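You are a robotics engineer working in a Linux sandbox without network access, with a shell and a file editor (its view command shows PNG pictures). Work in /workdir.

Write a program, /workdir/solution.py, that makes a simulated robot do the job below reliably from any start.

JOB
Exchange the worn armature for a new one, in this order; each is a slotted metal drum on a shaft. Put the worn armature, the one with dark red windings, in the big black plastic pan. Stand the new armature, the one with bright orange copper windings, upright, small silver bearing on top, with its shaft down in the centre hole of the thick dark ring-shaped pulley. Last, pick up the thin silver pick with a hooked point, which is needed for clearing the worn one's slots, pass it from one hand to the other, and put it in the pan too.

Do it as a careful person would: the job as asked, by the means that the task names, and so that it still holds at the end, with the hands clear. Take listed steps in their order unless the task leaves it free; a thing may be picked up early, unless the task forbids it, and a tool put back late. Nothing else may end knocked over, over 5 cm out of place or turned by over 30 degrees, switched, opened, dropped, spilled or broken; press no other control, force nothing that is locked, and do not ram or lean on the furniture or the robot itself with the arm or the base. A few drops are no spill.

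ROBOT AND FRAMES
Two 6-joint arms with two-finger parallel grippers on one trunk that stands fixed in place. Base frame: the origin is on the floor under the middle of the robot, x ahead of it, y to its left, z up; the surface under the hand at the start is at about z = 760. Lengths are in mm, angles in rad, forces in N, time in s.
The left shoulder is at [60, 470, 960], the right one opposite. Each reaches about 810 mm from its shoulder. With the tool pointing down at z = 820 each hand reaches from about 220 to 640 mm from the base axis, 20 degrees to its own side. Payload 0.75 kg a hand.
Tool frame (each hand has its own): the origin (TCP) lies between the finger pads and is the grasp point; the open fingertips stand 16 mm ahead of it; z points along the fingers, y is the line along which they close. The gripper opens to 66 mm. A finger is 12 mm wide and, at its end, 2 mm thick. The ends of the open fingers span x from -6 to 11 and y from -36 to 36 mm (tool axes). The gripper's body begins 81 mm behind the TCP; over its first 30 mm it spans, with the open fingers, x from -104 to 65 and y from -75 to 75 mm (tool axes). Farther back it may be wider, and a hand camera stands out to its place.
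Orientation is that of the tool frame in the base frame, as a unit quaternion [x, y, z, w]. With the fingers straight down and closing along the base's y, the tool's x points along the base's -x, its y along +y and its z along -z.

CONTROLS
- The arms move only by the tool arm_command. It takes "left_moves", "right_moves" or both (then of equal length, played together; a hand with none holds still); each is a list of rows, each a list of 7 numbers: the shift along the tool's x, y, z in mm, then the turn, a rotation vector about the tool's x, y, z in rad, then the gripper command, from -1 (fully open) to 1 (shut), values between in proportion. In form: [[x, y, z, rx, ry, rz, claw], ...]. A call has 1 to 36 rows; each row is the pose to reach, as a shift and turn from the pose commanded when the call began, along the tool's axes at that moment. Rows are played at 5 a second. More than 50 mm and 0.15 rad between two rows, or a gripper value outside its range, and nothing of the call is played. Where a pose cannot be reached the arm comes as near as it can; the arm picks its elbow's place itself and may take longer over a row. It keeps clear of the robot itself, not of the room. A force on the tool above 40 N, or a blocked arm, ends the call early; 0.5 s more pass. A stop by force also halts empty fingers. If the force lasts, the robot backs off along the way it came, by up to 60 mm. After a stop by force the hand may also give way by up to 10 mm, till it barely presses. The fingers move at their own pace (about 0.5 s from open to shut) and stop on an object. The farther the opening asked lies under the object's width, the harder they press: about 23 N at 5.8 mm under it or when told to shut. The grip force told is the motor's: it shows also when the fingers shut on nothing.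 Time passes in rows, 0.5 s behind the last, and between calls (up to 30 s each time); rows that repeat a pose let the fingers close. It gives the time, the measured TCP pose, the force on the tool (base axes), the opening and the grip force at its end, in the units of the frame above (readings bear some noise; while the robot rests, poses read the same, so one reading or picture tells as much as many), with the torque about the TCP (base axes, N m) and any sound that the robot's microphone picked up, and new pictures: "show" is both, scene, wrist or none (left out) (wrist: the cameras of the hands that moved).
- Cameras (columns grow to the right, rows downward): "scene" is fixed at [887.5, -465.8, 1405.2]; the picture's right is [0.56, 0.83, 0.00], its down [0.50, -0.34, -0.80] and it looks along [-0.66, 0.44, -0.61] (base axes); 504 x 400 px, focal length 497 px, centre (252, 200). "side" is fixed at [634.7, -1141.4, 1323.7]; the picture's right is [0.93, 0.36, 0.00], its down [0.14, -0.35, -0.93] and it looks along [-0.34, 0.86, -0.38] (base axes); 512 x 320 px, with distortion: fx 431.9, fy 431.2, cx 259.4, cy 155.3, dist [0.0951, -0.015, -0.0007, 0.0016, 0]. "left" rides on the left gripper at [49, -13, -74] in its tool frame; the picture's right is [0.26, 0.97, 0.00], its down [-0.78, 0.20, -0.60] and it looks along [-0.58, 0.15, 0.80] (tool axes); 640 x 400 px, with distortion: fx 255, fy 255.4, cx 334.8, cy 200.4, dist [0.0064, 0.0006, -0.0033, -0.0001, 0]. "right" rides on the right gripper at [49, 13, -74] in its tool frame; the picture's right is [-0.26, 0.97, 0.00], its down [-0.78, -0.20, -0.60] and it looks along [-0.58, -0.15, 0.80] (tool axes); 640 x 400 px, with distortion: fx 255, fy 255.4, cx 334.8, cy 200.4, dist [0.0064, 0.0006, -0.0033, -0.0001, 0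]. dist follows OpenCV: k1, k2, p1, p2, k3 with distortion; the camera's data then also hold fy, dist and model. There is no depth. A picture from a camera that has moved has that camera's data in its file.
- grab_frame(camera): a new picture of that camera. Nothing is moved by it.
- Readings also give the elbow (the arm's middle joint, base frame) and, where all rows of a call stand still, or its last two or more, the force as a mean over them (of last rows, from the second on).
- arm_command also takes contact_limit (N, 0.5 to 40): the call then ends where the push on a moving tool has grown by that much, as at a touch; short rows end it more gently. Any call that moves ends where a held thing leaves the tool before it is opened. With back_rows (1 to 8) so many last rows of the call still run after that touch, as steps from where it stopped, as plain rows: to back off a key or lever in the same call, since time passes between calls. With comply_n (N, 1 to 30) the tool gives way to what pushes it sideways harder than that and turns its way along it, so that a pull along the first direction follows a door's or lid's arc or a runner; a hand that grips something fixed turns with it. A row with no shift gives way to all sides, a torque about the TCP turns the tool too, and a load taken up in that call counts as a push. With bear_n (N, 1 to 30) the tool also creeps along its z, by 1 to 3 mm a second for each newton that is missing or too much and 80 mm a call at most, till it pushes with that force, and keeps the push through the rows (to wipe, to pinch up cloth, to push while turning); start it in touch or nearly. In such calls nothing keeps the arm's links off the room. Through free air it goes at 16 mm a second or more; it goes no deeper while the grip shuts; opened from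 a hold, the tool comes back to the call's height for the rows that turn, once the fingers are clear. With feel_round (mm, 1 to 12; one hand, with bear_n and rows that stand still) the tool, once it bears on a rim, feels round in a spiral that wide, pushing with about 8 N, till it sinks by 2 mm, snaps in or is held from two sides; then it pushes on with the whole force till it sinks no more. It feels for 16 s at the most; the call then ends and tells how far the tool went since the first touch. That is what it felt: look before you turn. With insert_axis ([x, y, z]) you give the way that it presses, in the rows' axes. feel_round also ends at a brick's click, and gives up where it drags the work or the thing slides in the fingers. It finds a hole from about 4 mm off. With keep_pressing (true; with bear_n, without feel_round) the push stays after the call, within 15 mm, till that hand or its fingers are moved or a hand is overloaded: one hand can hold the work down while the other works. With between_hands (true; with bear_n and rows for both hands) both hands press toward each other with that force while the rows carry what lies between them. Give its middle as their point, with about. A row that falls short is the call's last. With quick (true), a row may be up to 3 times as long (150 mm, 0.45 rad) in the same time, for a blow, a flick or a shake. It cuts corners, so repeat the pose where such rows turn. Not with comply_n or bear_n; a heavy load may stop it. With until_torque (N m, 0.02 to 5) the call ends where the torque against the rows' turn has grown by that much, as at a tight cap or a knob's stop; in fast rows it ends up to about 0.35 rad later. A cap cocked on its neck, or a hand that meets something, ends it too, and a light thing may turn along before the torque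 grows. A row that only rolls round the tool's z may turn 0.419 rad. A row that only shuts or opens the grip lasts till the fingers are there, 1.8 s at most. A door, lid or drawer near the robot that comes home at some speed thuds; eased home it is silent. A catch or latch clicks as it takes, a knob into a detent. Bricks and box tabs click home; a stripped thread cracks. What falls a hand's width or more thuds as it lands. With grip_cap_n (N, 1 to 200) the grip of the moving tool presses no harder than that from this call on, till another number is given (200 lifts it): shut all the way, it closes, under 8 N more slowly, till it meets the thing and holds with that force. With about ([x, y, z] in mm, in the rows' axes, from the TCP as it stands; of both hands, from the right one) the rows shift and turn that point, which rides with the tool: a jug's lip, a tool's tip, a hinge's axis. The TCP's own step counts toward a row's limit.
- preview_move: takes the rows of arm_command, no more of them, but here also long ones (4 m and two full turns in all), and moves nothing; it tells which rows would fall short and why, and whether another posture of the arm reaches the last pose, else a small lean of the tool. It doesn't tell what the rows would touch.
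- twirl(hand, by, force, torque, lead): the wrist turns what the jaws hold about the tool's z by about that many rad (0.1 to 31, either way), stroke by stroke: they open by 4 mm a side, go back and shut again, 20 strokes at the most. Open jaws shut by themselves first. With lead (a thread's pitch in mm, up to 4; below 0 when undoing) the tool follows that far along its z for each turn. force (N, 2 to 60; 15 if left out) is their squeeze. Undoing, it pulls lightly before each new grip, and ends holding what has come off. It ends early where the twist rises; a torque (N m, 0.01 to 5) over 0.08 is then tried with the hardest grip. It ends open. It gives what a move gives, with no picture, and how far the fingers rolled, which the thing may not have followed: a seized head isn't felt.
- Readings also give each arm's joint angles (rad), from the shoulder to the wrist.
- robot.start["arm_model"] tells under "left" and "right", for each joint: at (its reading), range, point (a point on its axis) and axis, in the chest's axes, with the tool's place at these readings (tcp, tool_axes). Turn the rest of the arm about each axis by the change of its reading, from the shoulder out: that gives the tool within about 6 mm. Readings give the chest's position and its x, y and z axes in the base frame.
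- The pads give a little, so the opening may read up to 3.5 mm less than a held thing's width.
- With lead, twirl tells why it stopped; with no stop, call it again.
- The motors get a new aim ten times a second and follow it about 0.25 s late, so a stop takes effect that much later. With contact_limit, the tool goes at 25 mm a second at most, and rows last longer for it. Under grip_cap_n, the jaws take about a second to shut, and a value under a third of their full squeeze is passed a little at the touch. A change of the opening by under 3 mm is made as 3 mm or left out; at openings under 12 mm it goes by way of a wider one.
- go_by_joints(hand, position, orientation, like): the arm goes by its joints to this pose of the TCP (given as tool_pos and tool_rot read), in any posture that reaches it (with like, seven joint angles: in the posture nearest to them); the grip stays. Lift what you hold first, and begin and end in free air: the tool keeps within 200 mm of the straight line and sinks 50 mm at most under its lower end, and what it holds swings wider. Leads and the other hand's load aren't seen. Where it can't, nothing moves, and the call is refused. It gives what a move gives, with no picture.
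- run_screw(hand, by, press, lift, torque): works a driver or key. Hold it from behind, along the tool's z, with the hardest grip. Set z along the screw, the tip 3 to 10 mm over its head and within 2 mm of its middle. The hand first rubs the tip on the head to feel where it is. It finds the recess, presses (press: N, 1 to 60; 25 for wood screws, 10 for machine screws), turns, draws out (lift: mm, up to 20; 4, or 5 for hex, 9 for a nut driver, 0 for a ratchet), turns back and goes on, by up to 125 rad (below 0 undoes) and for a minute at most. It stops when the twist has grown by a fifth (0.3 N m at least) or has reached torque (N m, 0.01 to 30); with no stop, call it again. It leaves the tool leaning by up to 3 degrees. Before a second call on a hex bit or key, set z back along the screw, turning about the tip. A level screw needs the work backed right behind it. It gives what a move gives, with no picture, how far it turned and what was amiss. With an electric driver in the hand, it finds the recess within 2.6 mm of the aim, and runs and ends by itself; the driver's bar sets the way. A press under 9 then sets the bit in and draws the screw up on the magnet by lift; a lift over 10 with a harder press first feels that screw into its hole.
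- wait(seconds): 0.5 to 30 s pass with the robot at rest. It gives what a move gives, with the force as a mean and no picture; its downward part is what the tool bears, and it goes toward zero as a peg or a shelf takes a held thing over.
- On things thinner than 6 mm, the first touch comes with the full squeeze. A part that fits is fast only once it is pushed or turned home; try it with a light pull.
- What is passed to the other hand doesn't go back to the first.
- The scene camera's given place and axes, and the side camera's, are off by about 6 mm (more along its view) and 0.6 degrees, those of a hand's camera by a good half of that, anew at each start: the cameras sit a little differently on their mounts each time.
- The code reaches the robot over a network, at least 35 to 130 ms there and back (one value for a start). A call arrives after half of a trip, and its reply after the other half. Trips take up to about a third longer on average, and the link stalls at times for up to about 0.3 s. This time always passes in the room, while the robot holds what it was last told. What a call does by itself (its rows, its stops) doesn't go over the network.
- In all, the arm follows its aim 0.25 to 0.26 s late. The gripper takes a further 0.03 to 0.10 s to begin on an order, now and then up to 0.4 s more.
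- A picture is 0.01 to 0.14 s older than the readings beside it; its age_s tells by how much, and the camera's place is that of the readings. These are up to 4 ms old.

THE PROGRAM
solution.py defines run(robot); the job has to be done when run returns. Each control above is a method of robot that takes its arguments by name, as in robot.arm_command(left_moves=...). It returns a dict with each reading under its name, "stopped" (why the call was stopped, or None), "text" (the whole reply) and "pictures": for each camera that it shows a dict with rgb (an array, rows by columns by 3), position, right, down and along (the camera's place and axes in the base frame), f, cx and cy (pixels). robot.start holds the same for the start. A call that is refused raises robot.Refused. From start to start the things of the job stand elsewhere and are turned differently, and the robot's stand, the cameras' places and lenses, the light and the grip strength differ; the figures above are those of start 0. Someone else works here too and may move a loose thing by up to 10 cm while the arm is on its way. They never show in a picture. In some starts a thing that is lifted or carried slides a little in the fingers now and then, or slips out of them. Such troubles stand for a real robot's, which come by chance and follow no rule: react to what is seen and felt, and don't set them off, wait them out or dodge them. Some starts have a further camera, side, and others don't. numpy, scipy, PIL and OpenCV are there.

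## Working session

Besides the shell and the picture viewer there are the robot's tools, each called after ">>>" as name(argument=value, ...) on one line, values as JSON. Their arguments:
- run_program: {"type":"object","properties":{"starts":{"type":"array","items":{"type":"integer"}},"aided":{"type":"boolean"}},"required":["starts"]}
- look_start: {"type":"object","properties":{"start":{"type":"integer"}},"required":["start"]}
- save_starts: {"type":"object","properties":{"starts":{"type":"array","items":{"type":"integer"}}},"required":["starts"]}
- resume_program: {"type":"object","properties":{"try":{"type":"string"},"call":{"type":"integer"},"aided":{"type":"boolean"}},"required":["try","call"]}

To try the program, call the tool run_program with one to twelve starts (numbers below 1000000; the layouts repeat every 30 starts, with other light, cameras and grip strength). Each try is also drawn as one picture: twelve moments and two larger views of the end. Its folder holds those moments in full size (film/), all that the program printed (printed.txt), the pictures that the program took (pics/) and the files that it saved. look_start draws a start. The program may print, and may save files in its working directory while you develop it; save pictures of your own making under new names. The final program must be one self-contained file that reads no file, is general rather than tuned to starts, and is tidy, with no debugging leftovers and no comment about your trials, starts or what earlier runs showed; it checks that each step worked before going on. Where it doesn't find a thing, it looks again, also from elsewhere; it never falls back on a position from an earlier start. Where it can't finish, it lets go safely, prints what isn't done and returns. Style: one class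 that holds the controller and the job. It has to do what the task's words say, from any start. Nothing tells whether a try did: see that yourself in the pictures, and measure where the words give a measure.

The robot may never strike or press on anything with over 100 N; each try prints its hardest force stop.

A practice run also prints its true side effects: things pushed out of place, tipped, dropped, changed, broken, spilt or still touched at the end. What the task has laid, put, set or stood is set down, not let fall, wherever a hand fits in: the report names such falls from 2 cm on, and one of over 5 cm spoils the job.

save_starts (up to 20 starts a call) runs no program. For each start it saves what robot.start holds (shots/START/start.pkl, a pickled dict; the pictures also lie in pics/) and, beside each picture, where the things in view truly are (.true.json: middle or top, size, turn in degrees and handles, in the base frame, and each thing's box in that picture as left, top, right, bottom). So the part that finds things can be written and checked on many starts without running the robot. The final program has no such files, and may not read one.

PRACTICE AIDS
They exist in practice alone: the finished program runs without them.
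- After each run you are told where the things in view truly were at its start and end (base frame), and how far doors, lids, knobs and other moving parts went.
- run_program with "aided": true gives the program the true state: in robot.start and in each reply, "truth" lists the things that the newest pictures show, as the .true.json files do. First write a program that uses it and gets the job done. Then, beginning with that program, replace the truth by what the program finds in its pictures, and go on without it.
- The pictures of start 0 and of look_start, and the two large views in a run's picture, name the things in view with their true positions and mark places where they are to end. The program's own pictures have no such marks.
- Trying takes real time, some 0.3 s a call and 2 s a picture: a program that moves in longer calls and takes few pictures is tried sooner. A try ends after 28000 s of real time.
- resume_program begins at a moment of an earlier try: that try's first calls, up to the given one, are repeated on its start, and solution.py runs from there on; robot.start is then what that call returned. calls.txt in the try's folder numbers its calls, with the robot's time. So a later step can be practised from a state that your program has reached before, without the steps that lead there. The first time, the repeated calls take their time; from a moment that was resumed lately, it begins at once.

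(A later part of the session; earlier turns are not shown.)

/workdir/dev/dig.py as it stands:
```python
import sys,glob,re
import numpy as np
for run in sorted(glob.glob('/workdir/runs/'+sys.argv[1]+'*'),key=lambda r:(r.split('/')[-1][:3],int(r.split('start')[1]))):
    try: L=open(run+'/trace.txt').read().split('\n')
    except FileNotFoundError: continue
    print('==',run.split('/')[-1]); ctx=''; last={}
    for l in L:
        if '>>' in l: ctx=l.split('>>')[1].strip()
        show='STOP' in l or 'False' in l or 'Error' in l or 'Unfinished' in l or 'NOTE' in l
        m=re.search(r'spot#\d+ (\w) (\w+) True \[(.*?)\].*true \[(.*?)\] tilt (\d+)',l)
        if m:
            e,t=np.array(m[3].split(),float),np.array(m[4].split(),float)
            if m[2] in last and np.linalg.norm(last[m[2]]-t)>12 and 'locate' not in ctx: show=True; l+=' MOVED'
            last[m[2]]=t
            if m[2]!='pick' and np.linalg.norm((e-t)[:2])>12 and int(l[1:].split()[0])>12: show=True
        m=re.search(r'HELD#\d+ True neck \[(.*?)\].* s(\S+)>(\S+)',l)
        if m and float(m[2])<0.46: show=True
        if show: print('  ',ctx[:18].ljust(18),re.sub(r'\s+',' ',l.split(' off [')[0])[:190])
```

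>>> run_program(starts=[9,10,11,12,13], aided=true)

```text
start 9: the program ran to its end; ended at 254 s after 137 calls; force stops 4, the hardest at 40 N; side effects: none; picture: runs/010_start9/film.png
truly, at the start (base frame, mm): armature middle [371.0, -228.0, 815.0], turned 169.0 degrees; drain pan middle [350.0, -419.0, 789.0], turned 12.0 degrees; new armature middle [459.0, 141.0, 815.0], turned 134.0 degrees; pulley bore top [470.0, -50.0, 763.0], turned -90.0 degrees; hook pick middle [287.0, 19.0, 764.0], turned -103.0 degrees; armature bearing middle [371.0, -228.0, 859.0], turned to -0.0 degrees (shut 0.0, open 360.0); new armature bearing middle [459.0, 141.0, 859.0], turned to -0.0 degrees (shut 0.0, open 360.0); scorched slot wedge middle [401.0, -245.0, 829.0], turned 169.0 degrees; scorched slot wedge middle [402.0, -213.0, 829.0], turned 169.0 degrees; pulley middle [470.0, -50.0, 778.0], turned -90.0 degrees; slot wedge middle [378.0, -194.0, 814.0], turned 169.0 degrees; slot wedge middle [347.0, -203.0, 814.0], turned 169.0 degrees; pulley bearing middle [470.0, -50.0, 781.0], turned to -0.0 degrees (shut 0.0, open 360.0); slot wedge middle [367.0, -194.0, 814.0], turned 169.0 degrees; slot wedge middle [356.0, -197.0, 814.0], turned 169.0 degrees; compressor shaft middle [626.0, 104.0, 878.0], turned to -0.0 degrees (shut 0.0, open 360.0)
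truly, at the end (base frame, mm): armature middle [366.0, -419.0, 801.0], turned 158.0 degrees; drain pan middle [353.0, -419.0, 789.0], turned 12.0 degrees; new armature middle [471.0, -48.0, 818.0], turned 152.0 degrees; hook pick middle [293.0, -427.0, 768.0], turned 97.0 degrees; slot wedge middle [348.0, -432.0, 828.0], turned 158.0 degrees; slot wedge middle [357.0, -439.0, 828.0], turned 158.0 degrees; slot wedge middle [342.0, -424.0, 825.0], turned 158.0 degrees; armature bearing middle [388.0, -391.0, 828.0], turned to 0.0 degrees (shut 0.0, open 360.0); slot wedge middle [337.0, -416.0, 820.0], turned 158.0 degrees; scorched slot wedge middle [401.0, -429.0, 805.0], turned 158.0 degrees; scorched slot wedge middle [397.0, -406.0, 785.0], turned 158.0 degrees; screwdriver middle [720.0, -301.0, 778.0], turned 17.0 degrees; new armature bearing middle [471.0, -48.0, 862.0], turned to -0.0 degrees (shut 0.0, open 360.0); pulley middle [470.0, -50.0, 778.0], turned -90.0 degrees; pulley bearing middle [470.0, -50.0, 781.0], turned to 0.0 degrees (shut 0.0, open 360.0); long nose pliers handle middle [732.0, -328.0, 770.0], turned to 0.0 degrees (shut 0.0, open 32.0)
truly, parts that move: armature bearing turns from 0 (shut) to 360 (open) degrees: -0 at the start, -0 to -0 on the way, 0 at the end; new armature bearing turns from 0 (shut) to 360 (open) degrees: -0 at the start, -0 to -0 on the way, -0 at the end; pulley bearing turns from 0 (shut) to 360 (open) degrees: -0 at the start, -0 to -0 on the way, 0 at the end; compressor shaft turns from 0 (shut) to 360 (open) degrees: -0 at the start, -0 to -0 on the way, -0 at the end; long nose pliers handle turns from 0 (shut) to 32 (open) degrees: 0 at the start, 0 to 0 on the way, 0 at the end
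Done.

start 10: the program ran to its end; ended at 239 s after 142 calls; force stops 0; side effects: none; picture: runs/010_start10/film.png
truly, at the start (base frame, mm): armature middle [488.0, -74.0, 815.0], turned -1.0 degrees; drain pan middle [369.0, -271.0, 789.0], turned 79.0 degrees; new armature middle [368.0, 288.0, 815.0], turned 104.0 degrees; pulley bore top [470.0, 50.0, 763.0], turned -90.0 degrees; hook pick middle [342.0, -58.0, 764.0], turned 167.0 degrees; new armature bearing middle [368.0, 288.0, 859.0], turned to 0.0 degrees (shut 0.0, open 360.0); pulley middle [470.0, 50.0, 778.0], turned -90.0 degrees; pulley bearing middle [470.0, 50.0, 781.0], turned to -0.0 degrees (shut 0.0, open 360.0); scorched slot wedge middle [455.0, -63.0, 829.0], turned -1.0 degrees; armature bearing middle [488.0, -74.0, 859.0], turned to -0.0 degrees (shut 0.0, open 360.0); slot wedge middle [460.0, -53.0, 814.0], turned -1.0 degrees; scorched slot wedge middle [460.0, -94.0, 829.0], turned -1.0 degrees; compressor shaft middle [626.0, 204.0, 878.0], turned to -0.0 degrees (shut 0.0, open 360.0); socket wrench middle [584.0, 100.0, 768.0], turned 4.0 degrees; compressor middle [630.0, 211.0, 820.0], turned -90.0 degrees; cold chisel middle [679.0, 133.0, 770.0], turned 1.0 degrees
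truly, at the end (base frame, mm): armature middle [361.0, -250.0, 801.0], turned -21.0 degrees; drain pan middle [368.0, -271.0, 789.0], turned 78.0 degrees; new armature middle [468.0, 52.0, 818.0], turned 88.0 degrees; pulley bore top [470.0, 50.0, 763.0], turned -90.0 degrees; hook pick middle [394.0, -311.0, 772.0], turned -121.0 degrees; slot wedge middle [354.0, -272.0, 826.0], turned -21.0 degrees; slot wedge middle [363.0, -277.0, 822.0], turned -21.0 degrees; slot wedge middle [346.0, -266.0, 828.0], turned -21.0 degrees; scorched slot wedge middle [348.0, -249.0, 836.0], turned -21.0 degrees; scorched slot wedge middle [341.0, -224.0, 818.0], turned -21.0 degrees; armature bearing middle [386.0, -225.0, 828.0], turned to -0.0 degrees (shut 0.0, open 360.0); compressor middle [630.0, 211.0, 820.0], turned -90.0 degrees; new armature bearing middle [468.0, 52.0, 862.0], turned to 0.0 degrees (shut 0.0, open 360.0)
truly, parts that move: new armature bearing turns from 0 (shut) to 360 (open) degrees: 0 at the start, 0 to 0 on the way, 0 at the end; pulley bearing turns from 0 (shut) to 360 (open) degrees: -0 at the start, -0 to -0 on the way, -0 at the end; armature bearing turns from 0 (shut) to 360 (open) degrees: -0 at the start, -0 to -0 on the way, -0 at the end; compressor shaft turns from 0 (shut) to 360 (open) degrees: -0 at the start, -0 to -0 on the way, -0 at the end; puller tip slides from -50 (shut) to 20 (open) mm: -0 at the start, -0 to -0 on the way, -0 at the end; long nose pliers handle turns from 0 (shut) to 32 (open) degrees: 0 at the start, 0 to 0 on the way, 0 at the end
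Done.

start 11: the program ran to its end; ended at 228 s after 131 calls; force stops 0; side effects: none; picture: runs/010_start11/film.png
truly, at the start (base frame, mm): armature middle [297.0, -144.0, 815.0], turned -5.0 degrees; drain pan middle [320.0, -358.0, 789.0], turned -119.0 degrees; new armature middle [359.0, 141.0, 815.0], turned -46.0 degrees; pulley bore top [420.0, 0.0, 763.0], turned -90.0 degrees; hook pick middle [254.0, -65.0, 764.0], turned -2.0 degrees; new armature bearing middle [359.0, 141.0, 859.0], turned to -0.0 degrees (shut 0.0, open 360.0); pulley middle [420.0, 0.0, 778.0], turned -90.0 degrees; armature bearing middle [297.0, -144.0, 859.0], turned to -0.0 degrees (shut 0.0, open 360.0); pulley bearing middle [420.0, 0.0, 781.0], turned to -0.0 degrees (shut 0.0, open 360.0); compressor shaft middle [576.0, 154.0, 878.0], turned to -0.0 degrees (shut 0.0, open 360.0); slot wedge middle [283.0, -176.0, 814.0], turned -5.0 degrees; socket wrench middle [534.0, 50.0, 768.0], turned 4.0 degrees; wire scrap middle [545.0, -66.0, 766.0], turned -82.0 degrees; compressor middle [580.0, 161.0, 820.0], turned -90.0 degrees; cold chisel middle [629.0, 83.0, 770.0], turned 1.0 degrees; extension bar middle [614.0, -106.0, 770.0], turned -164.0 degrees
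truly, at the end (base frame, mm): armature middle [327.0, -332.0, 801.0], turned -8.0 degrees; drain pan middle [321.0, -357.0, 789.0], turned -119.0 degrees; new armature middle [419.0, 3.0, 818.0], turned -52.0 degrees; pulley bore top [420.0, 0.0, 763.0], turned -90.0 degrees; hook pick middle [289.0, -406.0, 768.0], turned -29.0 degrees; slot wedge middle [323.0, -354.0, 828.0], turned -8.0 degrees; slot wedge middle [333.0, -356.0, 825.0], turned -8.0 degrees; slot wedge middle [313.0, -349.0, 828.0], turned -8.0 degrees; scorched slot wedge middle [310.0, -332.0, 834.0], turned -8.0 degrees; armature bearing middle [342.0, -300.0, 827.0], turned to 9.3 degrees (shut 0.0, open 360.0); scorched slot wedge middle [299.0, -311.0, 814.0], turned -8.0 degrees; compressor shaft middle [576.0, 154.0, 878.0], turned to -0.0 degrees (shut 0.0, open 360.0); screwdriver middle [670.0, -251.0, 778.0], turned 17.0 degrees; compressor middle [580.0, 161.0, 820.0], turned -90.0 degrees
truly, parts that move: new armature bearing turns from 0 (shut) to 360 (open) degrees: -0 at the start, -0 to -0 on the way, 0 at the end; armature bearing turns from 0 (shut) to 360 (open) degrees: -0 at the start, -0 to 9.3 on the way, 9.3 at the end; pulley bearing turns from 0 (shut) to 360 (open) degrees: -0 at the start, -0 to -0 on the way, 0 at the end; compressor shaft turns from 0 (shut) to 360 (open) degrees: -0 at the start, -0 to -0 on the way, -0 at the end; long nose pliers handle turns from 0 (shut) to 32 (open) degrees: 0 at the start, 0 to 0 on the way, 0 at the end
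Done.

start 12: the program ran to its end; ended at 290 s after 155 calls; force stops 3, the hardest at 40 N; side effects: none; picture: runs/010_start12/film.png
truly, at the start (base frame, mm): armature middle [451.0, -177.0, 815.0], turned -169.0 degrees; drain pan middle [424.0, -385.0, 789.0], turned 8.0 degrees; new armature middle [305.0, 43.0, 815.0], turned 121.0 degrees; pulley bore top [470.0, -50.0, 763.0], turned -90.0 degrees; hook pick middle [332.0, -90.0, 764.0], turned -147.0 degrees; new armature bearing middle [305.0, 43.0, 859.0], turned to -0.0 degrees (shut 0.0, open 360.0); armature bearing middle [451.0, -177.0, 859.0], turned to -0.0 degrees (shut 0.0, open 360.0); pulley middle [470.0, -50.0, 778.0], turned -90.0 degrees; pulley bearing middle [470.0, -50.0, 781.0], turned to -0.0 degrees (shut 0.0, open 360.0); compressor shaft middle [626.0, 104.0, 878.0], turned to -0.0 degrees (shut 0.0, open 360.0); socket wrench middle [584.0, 0.0, 768.0], turned 4.0 degrees; compressor middle [630.0, 111.0, 820.0], turned -90.0 degrees
truly, at the end (base frame, mm): armature middle [442.0, -385.0, 801.0], turned 170.0 degrees; drain pan middle [424.0, -385.0, 789.0], turned 8.0 degrees; new armature middle [462.0, -48.0, 829.0], turned 74.0 degrees; pulley bore top [470.0, -50.0, 763.0], turned -90.0 degrees; hook pick middle [332.0, -90.0, 764.0], turned -147.0 degrees; slot wedge middle [421.0, -391.0, 828.0], turned 170.0 degrees; slot wedge middle [427.0, -400.0, 828.0], turned 170.0 degrees; slot wedge middle [417.0, -372.0, 820.0], turned 170.0 degrees; slot wedge middle [418.0, -364.0, 813.0], turned 170.0 degrees; slot wedge middle [421.0, -358.0, 805.0], turned 170.0 degrees; armature bearing middle [473.0, -367.0, 827.0], turned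 to -0.0 degrees (shut 0.0, open 360.0); slot wedge middle [427.0, -355.0, 796.0], turned 170.0 degrees; scorched slot wedge middle [467.0, -364.0, 782.0], turned 170.0 degrees; screwdriver middle [720.0, -301.0, 778.0], turned 17.0 degrees
truly, parts that move: new armature bearing turns from 0 (shut) to 360 (open) degrees: -0 at the start, -7.8 to 9.4 on the way, -7.8 at the end; armature bearing turns from 0 (shut) to 360 (open) degrees: -0 at the start, -0 to -0 on the way, -0 at the end; pulley bearing turns from 0 (shut) to 360 (open) degrees: -0 at the start, -0 to 6.7 on the way, 6.7 at the end; compressor shaft turns from 0 (shut) to 360 (open) degrees: -0 at the start, -0 to -0 on the way, -0 at the end; puller tip slides from -50 (shut) to 20 (open) mm: -0 at the start, -0 to -0 on the way, -0 at the end; long nose pliers handle turns from 0 (shut) to 32 (open) degrees: 0 at the start, 0 to 0 on the way, 0 at the end
Stopped: it did not work in eight attempts. Not done: standing the new armature in the pulley; passing the pick from hand to hand and putting it in the pan.

start 13: the program ran to its end; ended at 249 s after 141 calls; force stops 0; side effects: none; picture: runs/010_start13/film.png
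truly, at the start (base frame, mm): armature middle [487.0, -147.0, 815.0], turned 0.0 degrees; drain pan middle [335.0, -202.0, 789.0], turned 90.0 degrees; new armature middle [402.0, 180.0, 815.0], turned 28.0 degrees; pulley bore top [470.0, 50.0, 763.0], turned -90.0 degrees; hook pick middle [341.0, -29.0, 764.0], turned -56.0 degrees; new armature bearing middle [402.0, 180.0, 859.0], turned to 0.0 degrees (shut 0.0, open 360.0); armature bearing middle [487.0, -147.0, 859.0], turned to -0.0 degrees (shut 0.0, open 360.0); scorched slot wedge middle [459.0, -168.0, 829.0], turned 0.0 degrees; pulley middle [470.0, 50.0, 778.0], turned -90.0 degrees; pulley bearing middle [470.0, 50.0, 781.0], turned to -0.0 degrees (shut 0.0, open 360.0); compressor shaft middle [626.0, 204.0, 878.0], turned to -0.0 degrees (shut 0.0, open 360.0); socket wrench middle [584.0, 100.0, 768.0], turned 4.0 degrees; compressor middle [630.0, 211.0, 820.0], turned -90.0 degrees; cold chisel middle [679.0, 133.0, 770.0], turned 1.0 degrees; extension bar middle [664.0, -56.0, 770.0], turned -164.0 degrees; screwdriver middle [720.0, -201.0, 778.0], turned 17.0 degrees
truly, at the end (base frame, mm): armature middle [336.0, -176.0, 801.0], turned 19.0 degrees; drain pan middle [335.0, -202.0, 789.0], turned 90.0 degrees; new armature middle [469.0, 52.0, 818.0], turned 29.0 degrees; hook pick middle [331.0, -258.0, 768.0], turned 0.0 degrees; slot wedge middle [340.0, -201.0, 825.0], turned 19.0 degrees; slot wedge middle [349.0, -202.0, 820.0], turned 19.0 degrees; scorched slot wedge middle [336.0, -187.0, 837.0], turned 19.0 degrees; slot wedge middle [321.0, -192.0, 828.0], turned 19.0 degrees; slot wedge middle [363.0, -197.0, 805.0], turned 19.0 degrees; armature bearing middle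 [354.0, -145.0, 828.0], turned to 0.1 degrees (shut 0.0, open 360.0); compressor shaft middle [626.0, 204.0, 878.0], turned to -0.0 degrees (shut 0.0, open 360.0); compressor middle [630.0, 211.0, 820.0], turned -90.0 degrees; new armature bearing middle [469.0, 52.0, 862.0], turned to 0.3 degrees (shut 0.0, open 360.0)
truly, parts that move: new armature bearing turns from 0 (shut) to 360 (open) degrees: 0 at the start, 0 to 0.3 on the way, 0.3 at the end; armature bearing turns from 0 (shut) to 360 (open) degrees: -0 at the start, -0 to 0.1 on the way, 0.1 at the end; pulley bearing turns from 0 (shut) to 360 (open) degrees: -0 at the start, -0 to -0 on the way, 0 at the end; compressor shaft turns from 0 (shut) to 360 (open) degrees: -0 at the start, -0 to -0 on the way, -0 at the end; long nose pliers handle turns from 0 (shut) to 32 (open) degrees: 0 at the start, 0 to 0 on the way, 0 at the end; puller tip slides from -50 (shut) to 20 (open) mm: -0 at the start, -0 to -0 on the way, -0 at the end
Done.
```

```bash
cd /workdir/dev; python dig.py 010; grep -h "shifted\|binned#\|OFFER" ../runs/010*/trace.txt | cut -c1-130
```

```text
== 010_start9
   survey right worn  [10 t23] spot#4 r worn False [ 373.7 -233.7 815. ] tilt 0 az 0 (-) (-) (-) true [ 371 -228 815] tilt 0 yaw 169.0
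   locate right worn  [43 t75] spot#14 r worn True [ 372. -410. 802.3] tilt 54 az 51 (s0.65 w0.90) true [ 363 -418 801] tilt 53 yaw 158.0
   carry left         [71 t119] move l [472 -39 924] err [ -1.5 1.7 -14.9] 1.6 F [ 0 0 -2] gap 26.20 STOP stopped in row 4 (left hand): the force on the tool passed its limit at 40 N (the readings are from after 
   carry left         [72 t121] move l [472 -39 924] err [-1.9 3. -8.5] 2.3 F [-2 2 -3] gap 26.20 STOP stopped in row 7 (left hand): the force on the tool passed its limit at 40 N (the readings are from after the
   lower_into_pulley  [73 t122] move l [472 -39 914] err [ -4.6 7.4 -15.7] 3.1 F [-6 7 -4] gap 26.00 STOP stopped in row 3 (left hand): the force on the tool passed its limit at 40 N (the readings are from after 
   lower_into_pulley  [75 t124] move l [472 -39 910] err [ -2.3 2.6 -10.2] 0.8 F [ 3 -4 0] gap 26.00 STOP stopped in row 4 (left hand): the force on the tool passed its limit at 40 N (the readings are from after 
   locate left pick   [87 t145] spot#28 l pick False [265.5 523.6 763.5] tilt 0 az 117 (0.30) (0.19) true [287 19 764] tilt 0 yaw -103.0
== 010_start10
   locate right worn  [16 t34] spot#7 r worn True [504.5 -75.4 815. ] tilt 0 az 0 (s0.71 w1.01) true [488 -74 815] tilt 0 yaw -1.0
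   take_armature righ [18 t36] spot#8 r worn True [503.3 -76.6 815. ] tilt 0 az 0 (s0.57 w0.91) true [488 -74 815] tilt 0 yaw -1.0
   take_armature righ [22 t40] spot#9 r worn True [503. -77.3 815. ] tilt 0 az 0 (s0.52 w0.80) true [488 -74 815] tilt 0 yaw -1.0
   take_armature righ [27 t44] spot#10 r worn True [502.4 -77.9 815. ] tilt 0 az 0 (s0.46 w0.71) (-) (-) true [488 -74 815] tilt 0 yaw -1.0
   locate right pan   [47 t78] spot#13 r pan True [ 381.1 -272.6 815. ] tilt 0 az 78 (s0.86 w1.28) true [ 369 -271 789] tilt 0 yaw 79.0
   locate right worn  [49 t80] spot#14 r worn True [ 374. -252.6 801.9] tilt 53 az 44 (s0.51 w0.77) (s0.52 w0.78) (-) true [ 361 -250 801] tilt 53 yaw -21.0
   survey left new    [52 t90] spot#16 l new False [368.6 296.5 815. ] tilt 0 az 0 (-) true [368 288 815] tilt 0 yaw 104.0
== 010_start11
   survey right worn  [10 t24] spot#4 r worn False [ 292. -150.3 815. ] tilt 0 az 0 (-) (-) (-) true [ 297 -144 815] tilt 0 yaw -5.0
== 010_start12
   survey left new    [47 t86] spot#16 l new False [306.9 32.7 814.7] tilt 0 az 0 (-) (-) (-) true [305 43 815] tilt 0 yaw 121.0
   take_armature left [55 t99] spot#21 l new False [310.3 44.4 815. ] tilt 0 az 0 (-) (-) (-) true [345 81 800] tilt 73 yaw 132.0
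   take_armature left [56 t101] << take_armature False
   take_armature left [72 t132] HELD#26 True neck [-0.1 0.6 14.2] pitch 22 roll 0.1 c [336.1 61.1 852.2] tilt 27 s0.11>0.19 true [331 71 895] tilt 123 yaw 140.0
   carry left         [77 t145] HELD#27 True neck [-0.1 0.6 14.2] pitch 22 roll 0.1 c [471.6 -45.3 872.3] tilt 5 s0.14>0.22 true [481 -62 899] tilt 81 yaw 36.0
   carry left         [78 t146] move l [464 -37 920] err [ 0.6 1.8 -5.7] 0.6 F [-4 4 -2] gap 26.00 STOP stopped in row 4 (left hand): the force on the tool passed its limit at 40 N (the readings are from after th
   carry left         [79 t148] move l [464 -37 920] err [ 1. 1. -1.1] 0.4 F [ 6 -8 0] gap 26.00 STOP stopped in row 5 (left hand): the force on the tool passed its limit at 40 N (the readings are from after the 
   lower_into_pulley  [80 t149] move l [464 -37 910] err [1.5 0.4 4. ] 0.1 F [-6 8 -3] gap 26.00 STOP stopped in row 2 (left hand): the force on the tool passed its limit at 40 N (the readings are from after the 
   lower_into_pulley  [82 t151] HELD#28 True neck [-0.1 0.6 14.2] pitch 22 roll 0.1 c [472.6 -45. 869.1] tilt 6 s0.16>0.23 true [483 -61 896] tilt 81 yaw 37.0
   locate left new    [94 t169] spot#29 l new False [475.9 -49.3 807.2] tilt 7 az 117 (-) (s0.48 w0.56) (-) true [462 -48 829] tilt 118 yaw 74.0
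   overview new       [97 t172] spot#30 l new True [478.5 -51.5 820.8] tilt 118 az 156 (-) (-) (s0.53 w0.64) true [462 -48 829] tilt 118 yaw 74.0
   take_armature left [99 t176] spot#31 l new False [478.5 -51.5 820.8] tilt 118 az 156 (s0.44 w0.62) (-) (-) (s0.44 w0.60) (-) true [462 -48 829] tilt 118 yaw 74.0
   take_armature left [100 t180] << take_armature False
   take_armature left [110 t196] spot#35 l new False [469.6 -48.5 831.6] tilt 119 az 160 (s0.45 w0.59) (-) (-) (-) (-) (-) (-) true [462 -48 829] tilt 118 yaw 74.0
   take_armature left [111 t200] << take_armature False
   take_armature left [122 t217] spot#39 l new False [469.8 -48.4 831.8] tilt 119 az 160 (-) (-) (-) (-) (-) (-) (-) true [462 -48 829] tilt 118 yaw 74.0
   take_armature left [123 t220] << take_armature False
   take_armature left [131 t237] spot#43 l new False [470.3 -48.7 832.2] tilt 119 az 160 (-) (-) (-) (-) (-) (-) (-) true [462 -48 829] tilt 118 yaw 74.0
   take_armature left [132 t240] << take_armature False
   take_armature left [142 t257] spot#47 l new False [469.5 -48.3 831.3] tilt 119 az 160 (-) (-) (-) (-) (-) (-) (-) true [462 -48 829] tilt 118 yaw 74.0
   take_armature left [143 t261] << take_armature False
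   take_armature left [151 t276] spot#51 l new False [469.6 -48.6 831.4] tilt 119 az 160 (-) (-) (-) (-) (-) (-) (-) true [462 -48 829] tilt 118 yaw 74.0
   take_armature left [152 t279] << take_armature False
== 010_start13
   carry left         [64 t106] move l [469 54 924] err [-60. 112.6 5.4] 4.9 F [ 2 -2 2] gap 0.00 STOP stopped in row 6 (left hand): the held thing left the tool; the commanded pose is now the measured one
   carry left         [64 t106] << carry False
[34 t57] unshifted pan s0.51 true [ 369 -271  789] tilt 0 yaw 79.0
[72 t119] unshifted pulley s0.79 true [470  50 778] tilt 0 yaw -90.0
[108 t174] OFFER#31 [ 1.4 -0.7  3.3] [ 0.  -0.7  0.3] s0.55 True
[123 t203] unshifted pan s0.54 true [ 369 -271  789] tilt 0 yaw 79.0
[134 t220] pick_binned#32 True (0.72) true [ 394 -311  772] tilt 90 yaw -121.0
[31 t54] unshifted pan s0.46 (-) (s0.41 w0.62) (s0.45 w0.64) true [ 320 -358  789] tilt 0 yaw -119.0
[70 t115] unshifted pulley s0.79 true [420   0 778] tilt 0 yaw -90.0
[105 t169] OFFER#31 [8.3 0.3 1. ] [-0.   1.3 -0.1] s0.66 True
[115 t195] unshifted pan s0.38 (-) (s0.42 w0.71) (-) true [ 320 -358  789] tilt 0 yaw -119.0
[123 t209] pick_binned#32 True (0.60) true [ 289 -406  768] tilt 90 yaw -29.0
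[30 t53] unshifted pan s0.62 true [ 424 -385  789] tilt 0 yaw 8.0
[75 t143] unshifted pulley s0.82 true [470 -50 778] tilt 0 yaw -90.0
[32 t54] unshifted pan s0.53 true [ 335 -202  789] tilt 0 yaw 90.0
[78 t125] unshifted pulley s0.67 true [470  50 778] tilt 0 yaw -90.0
[109 t181] OFFER#36 [ 7.3 -0.7 -1.2] [ 0.  -0.1  0.1] s0.80 True
[122 t213] unshifted pan s0.53 true [ 335 -202  789] tilt 0 yaw 90.0
[133 t229] pick_binned#37 True (0.65) true [ 331 -258  768] tilt 90 yaw 0.0
[31 t56] unshifted pan s0.50 true [ 350 -419  789] tilt 0 yaw 12.0
[69 t117] unshifted pulley s0.64 true [470 -50 778] tilt 0 yaw -90.0
[109 t193] OFFER#32 [ 4.8 -0.1 -1.9] [0.  1.6 0.1] s0.63 True
[122 t221] unshifted pan s0.56 true [ 350 -419  789] tilt 0 yaw 12.0
[130 t237] pick_binned#33 True (0.70) true [ 293 -427  768] tilt 180 yaw 97.0
```

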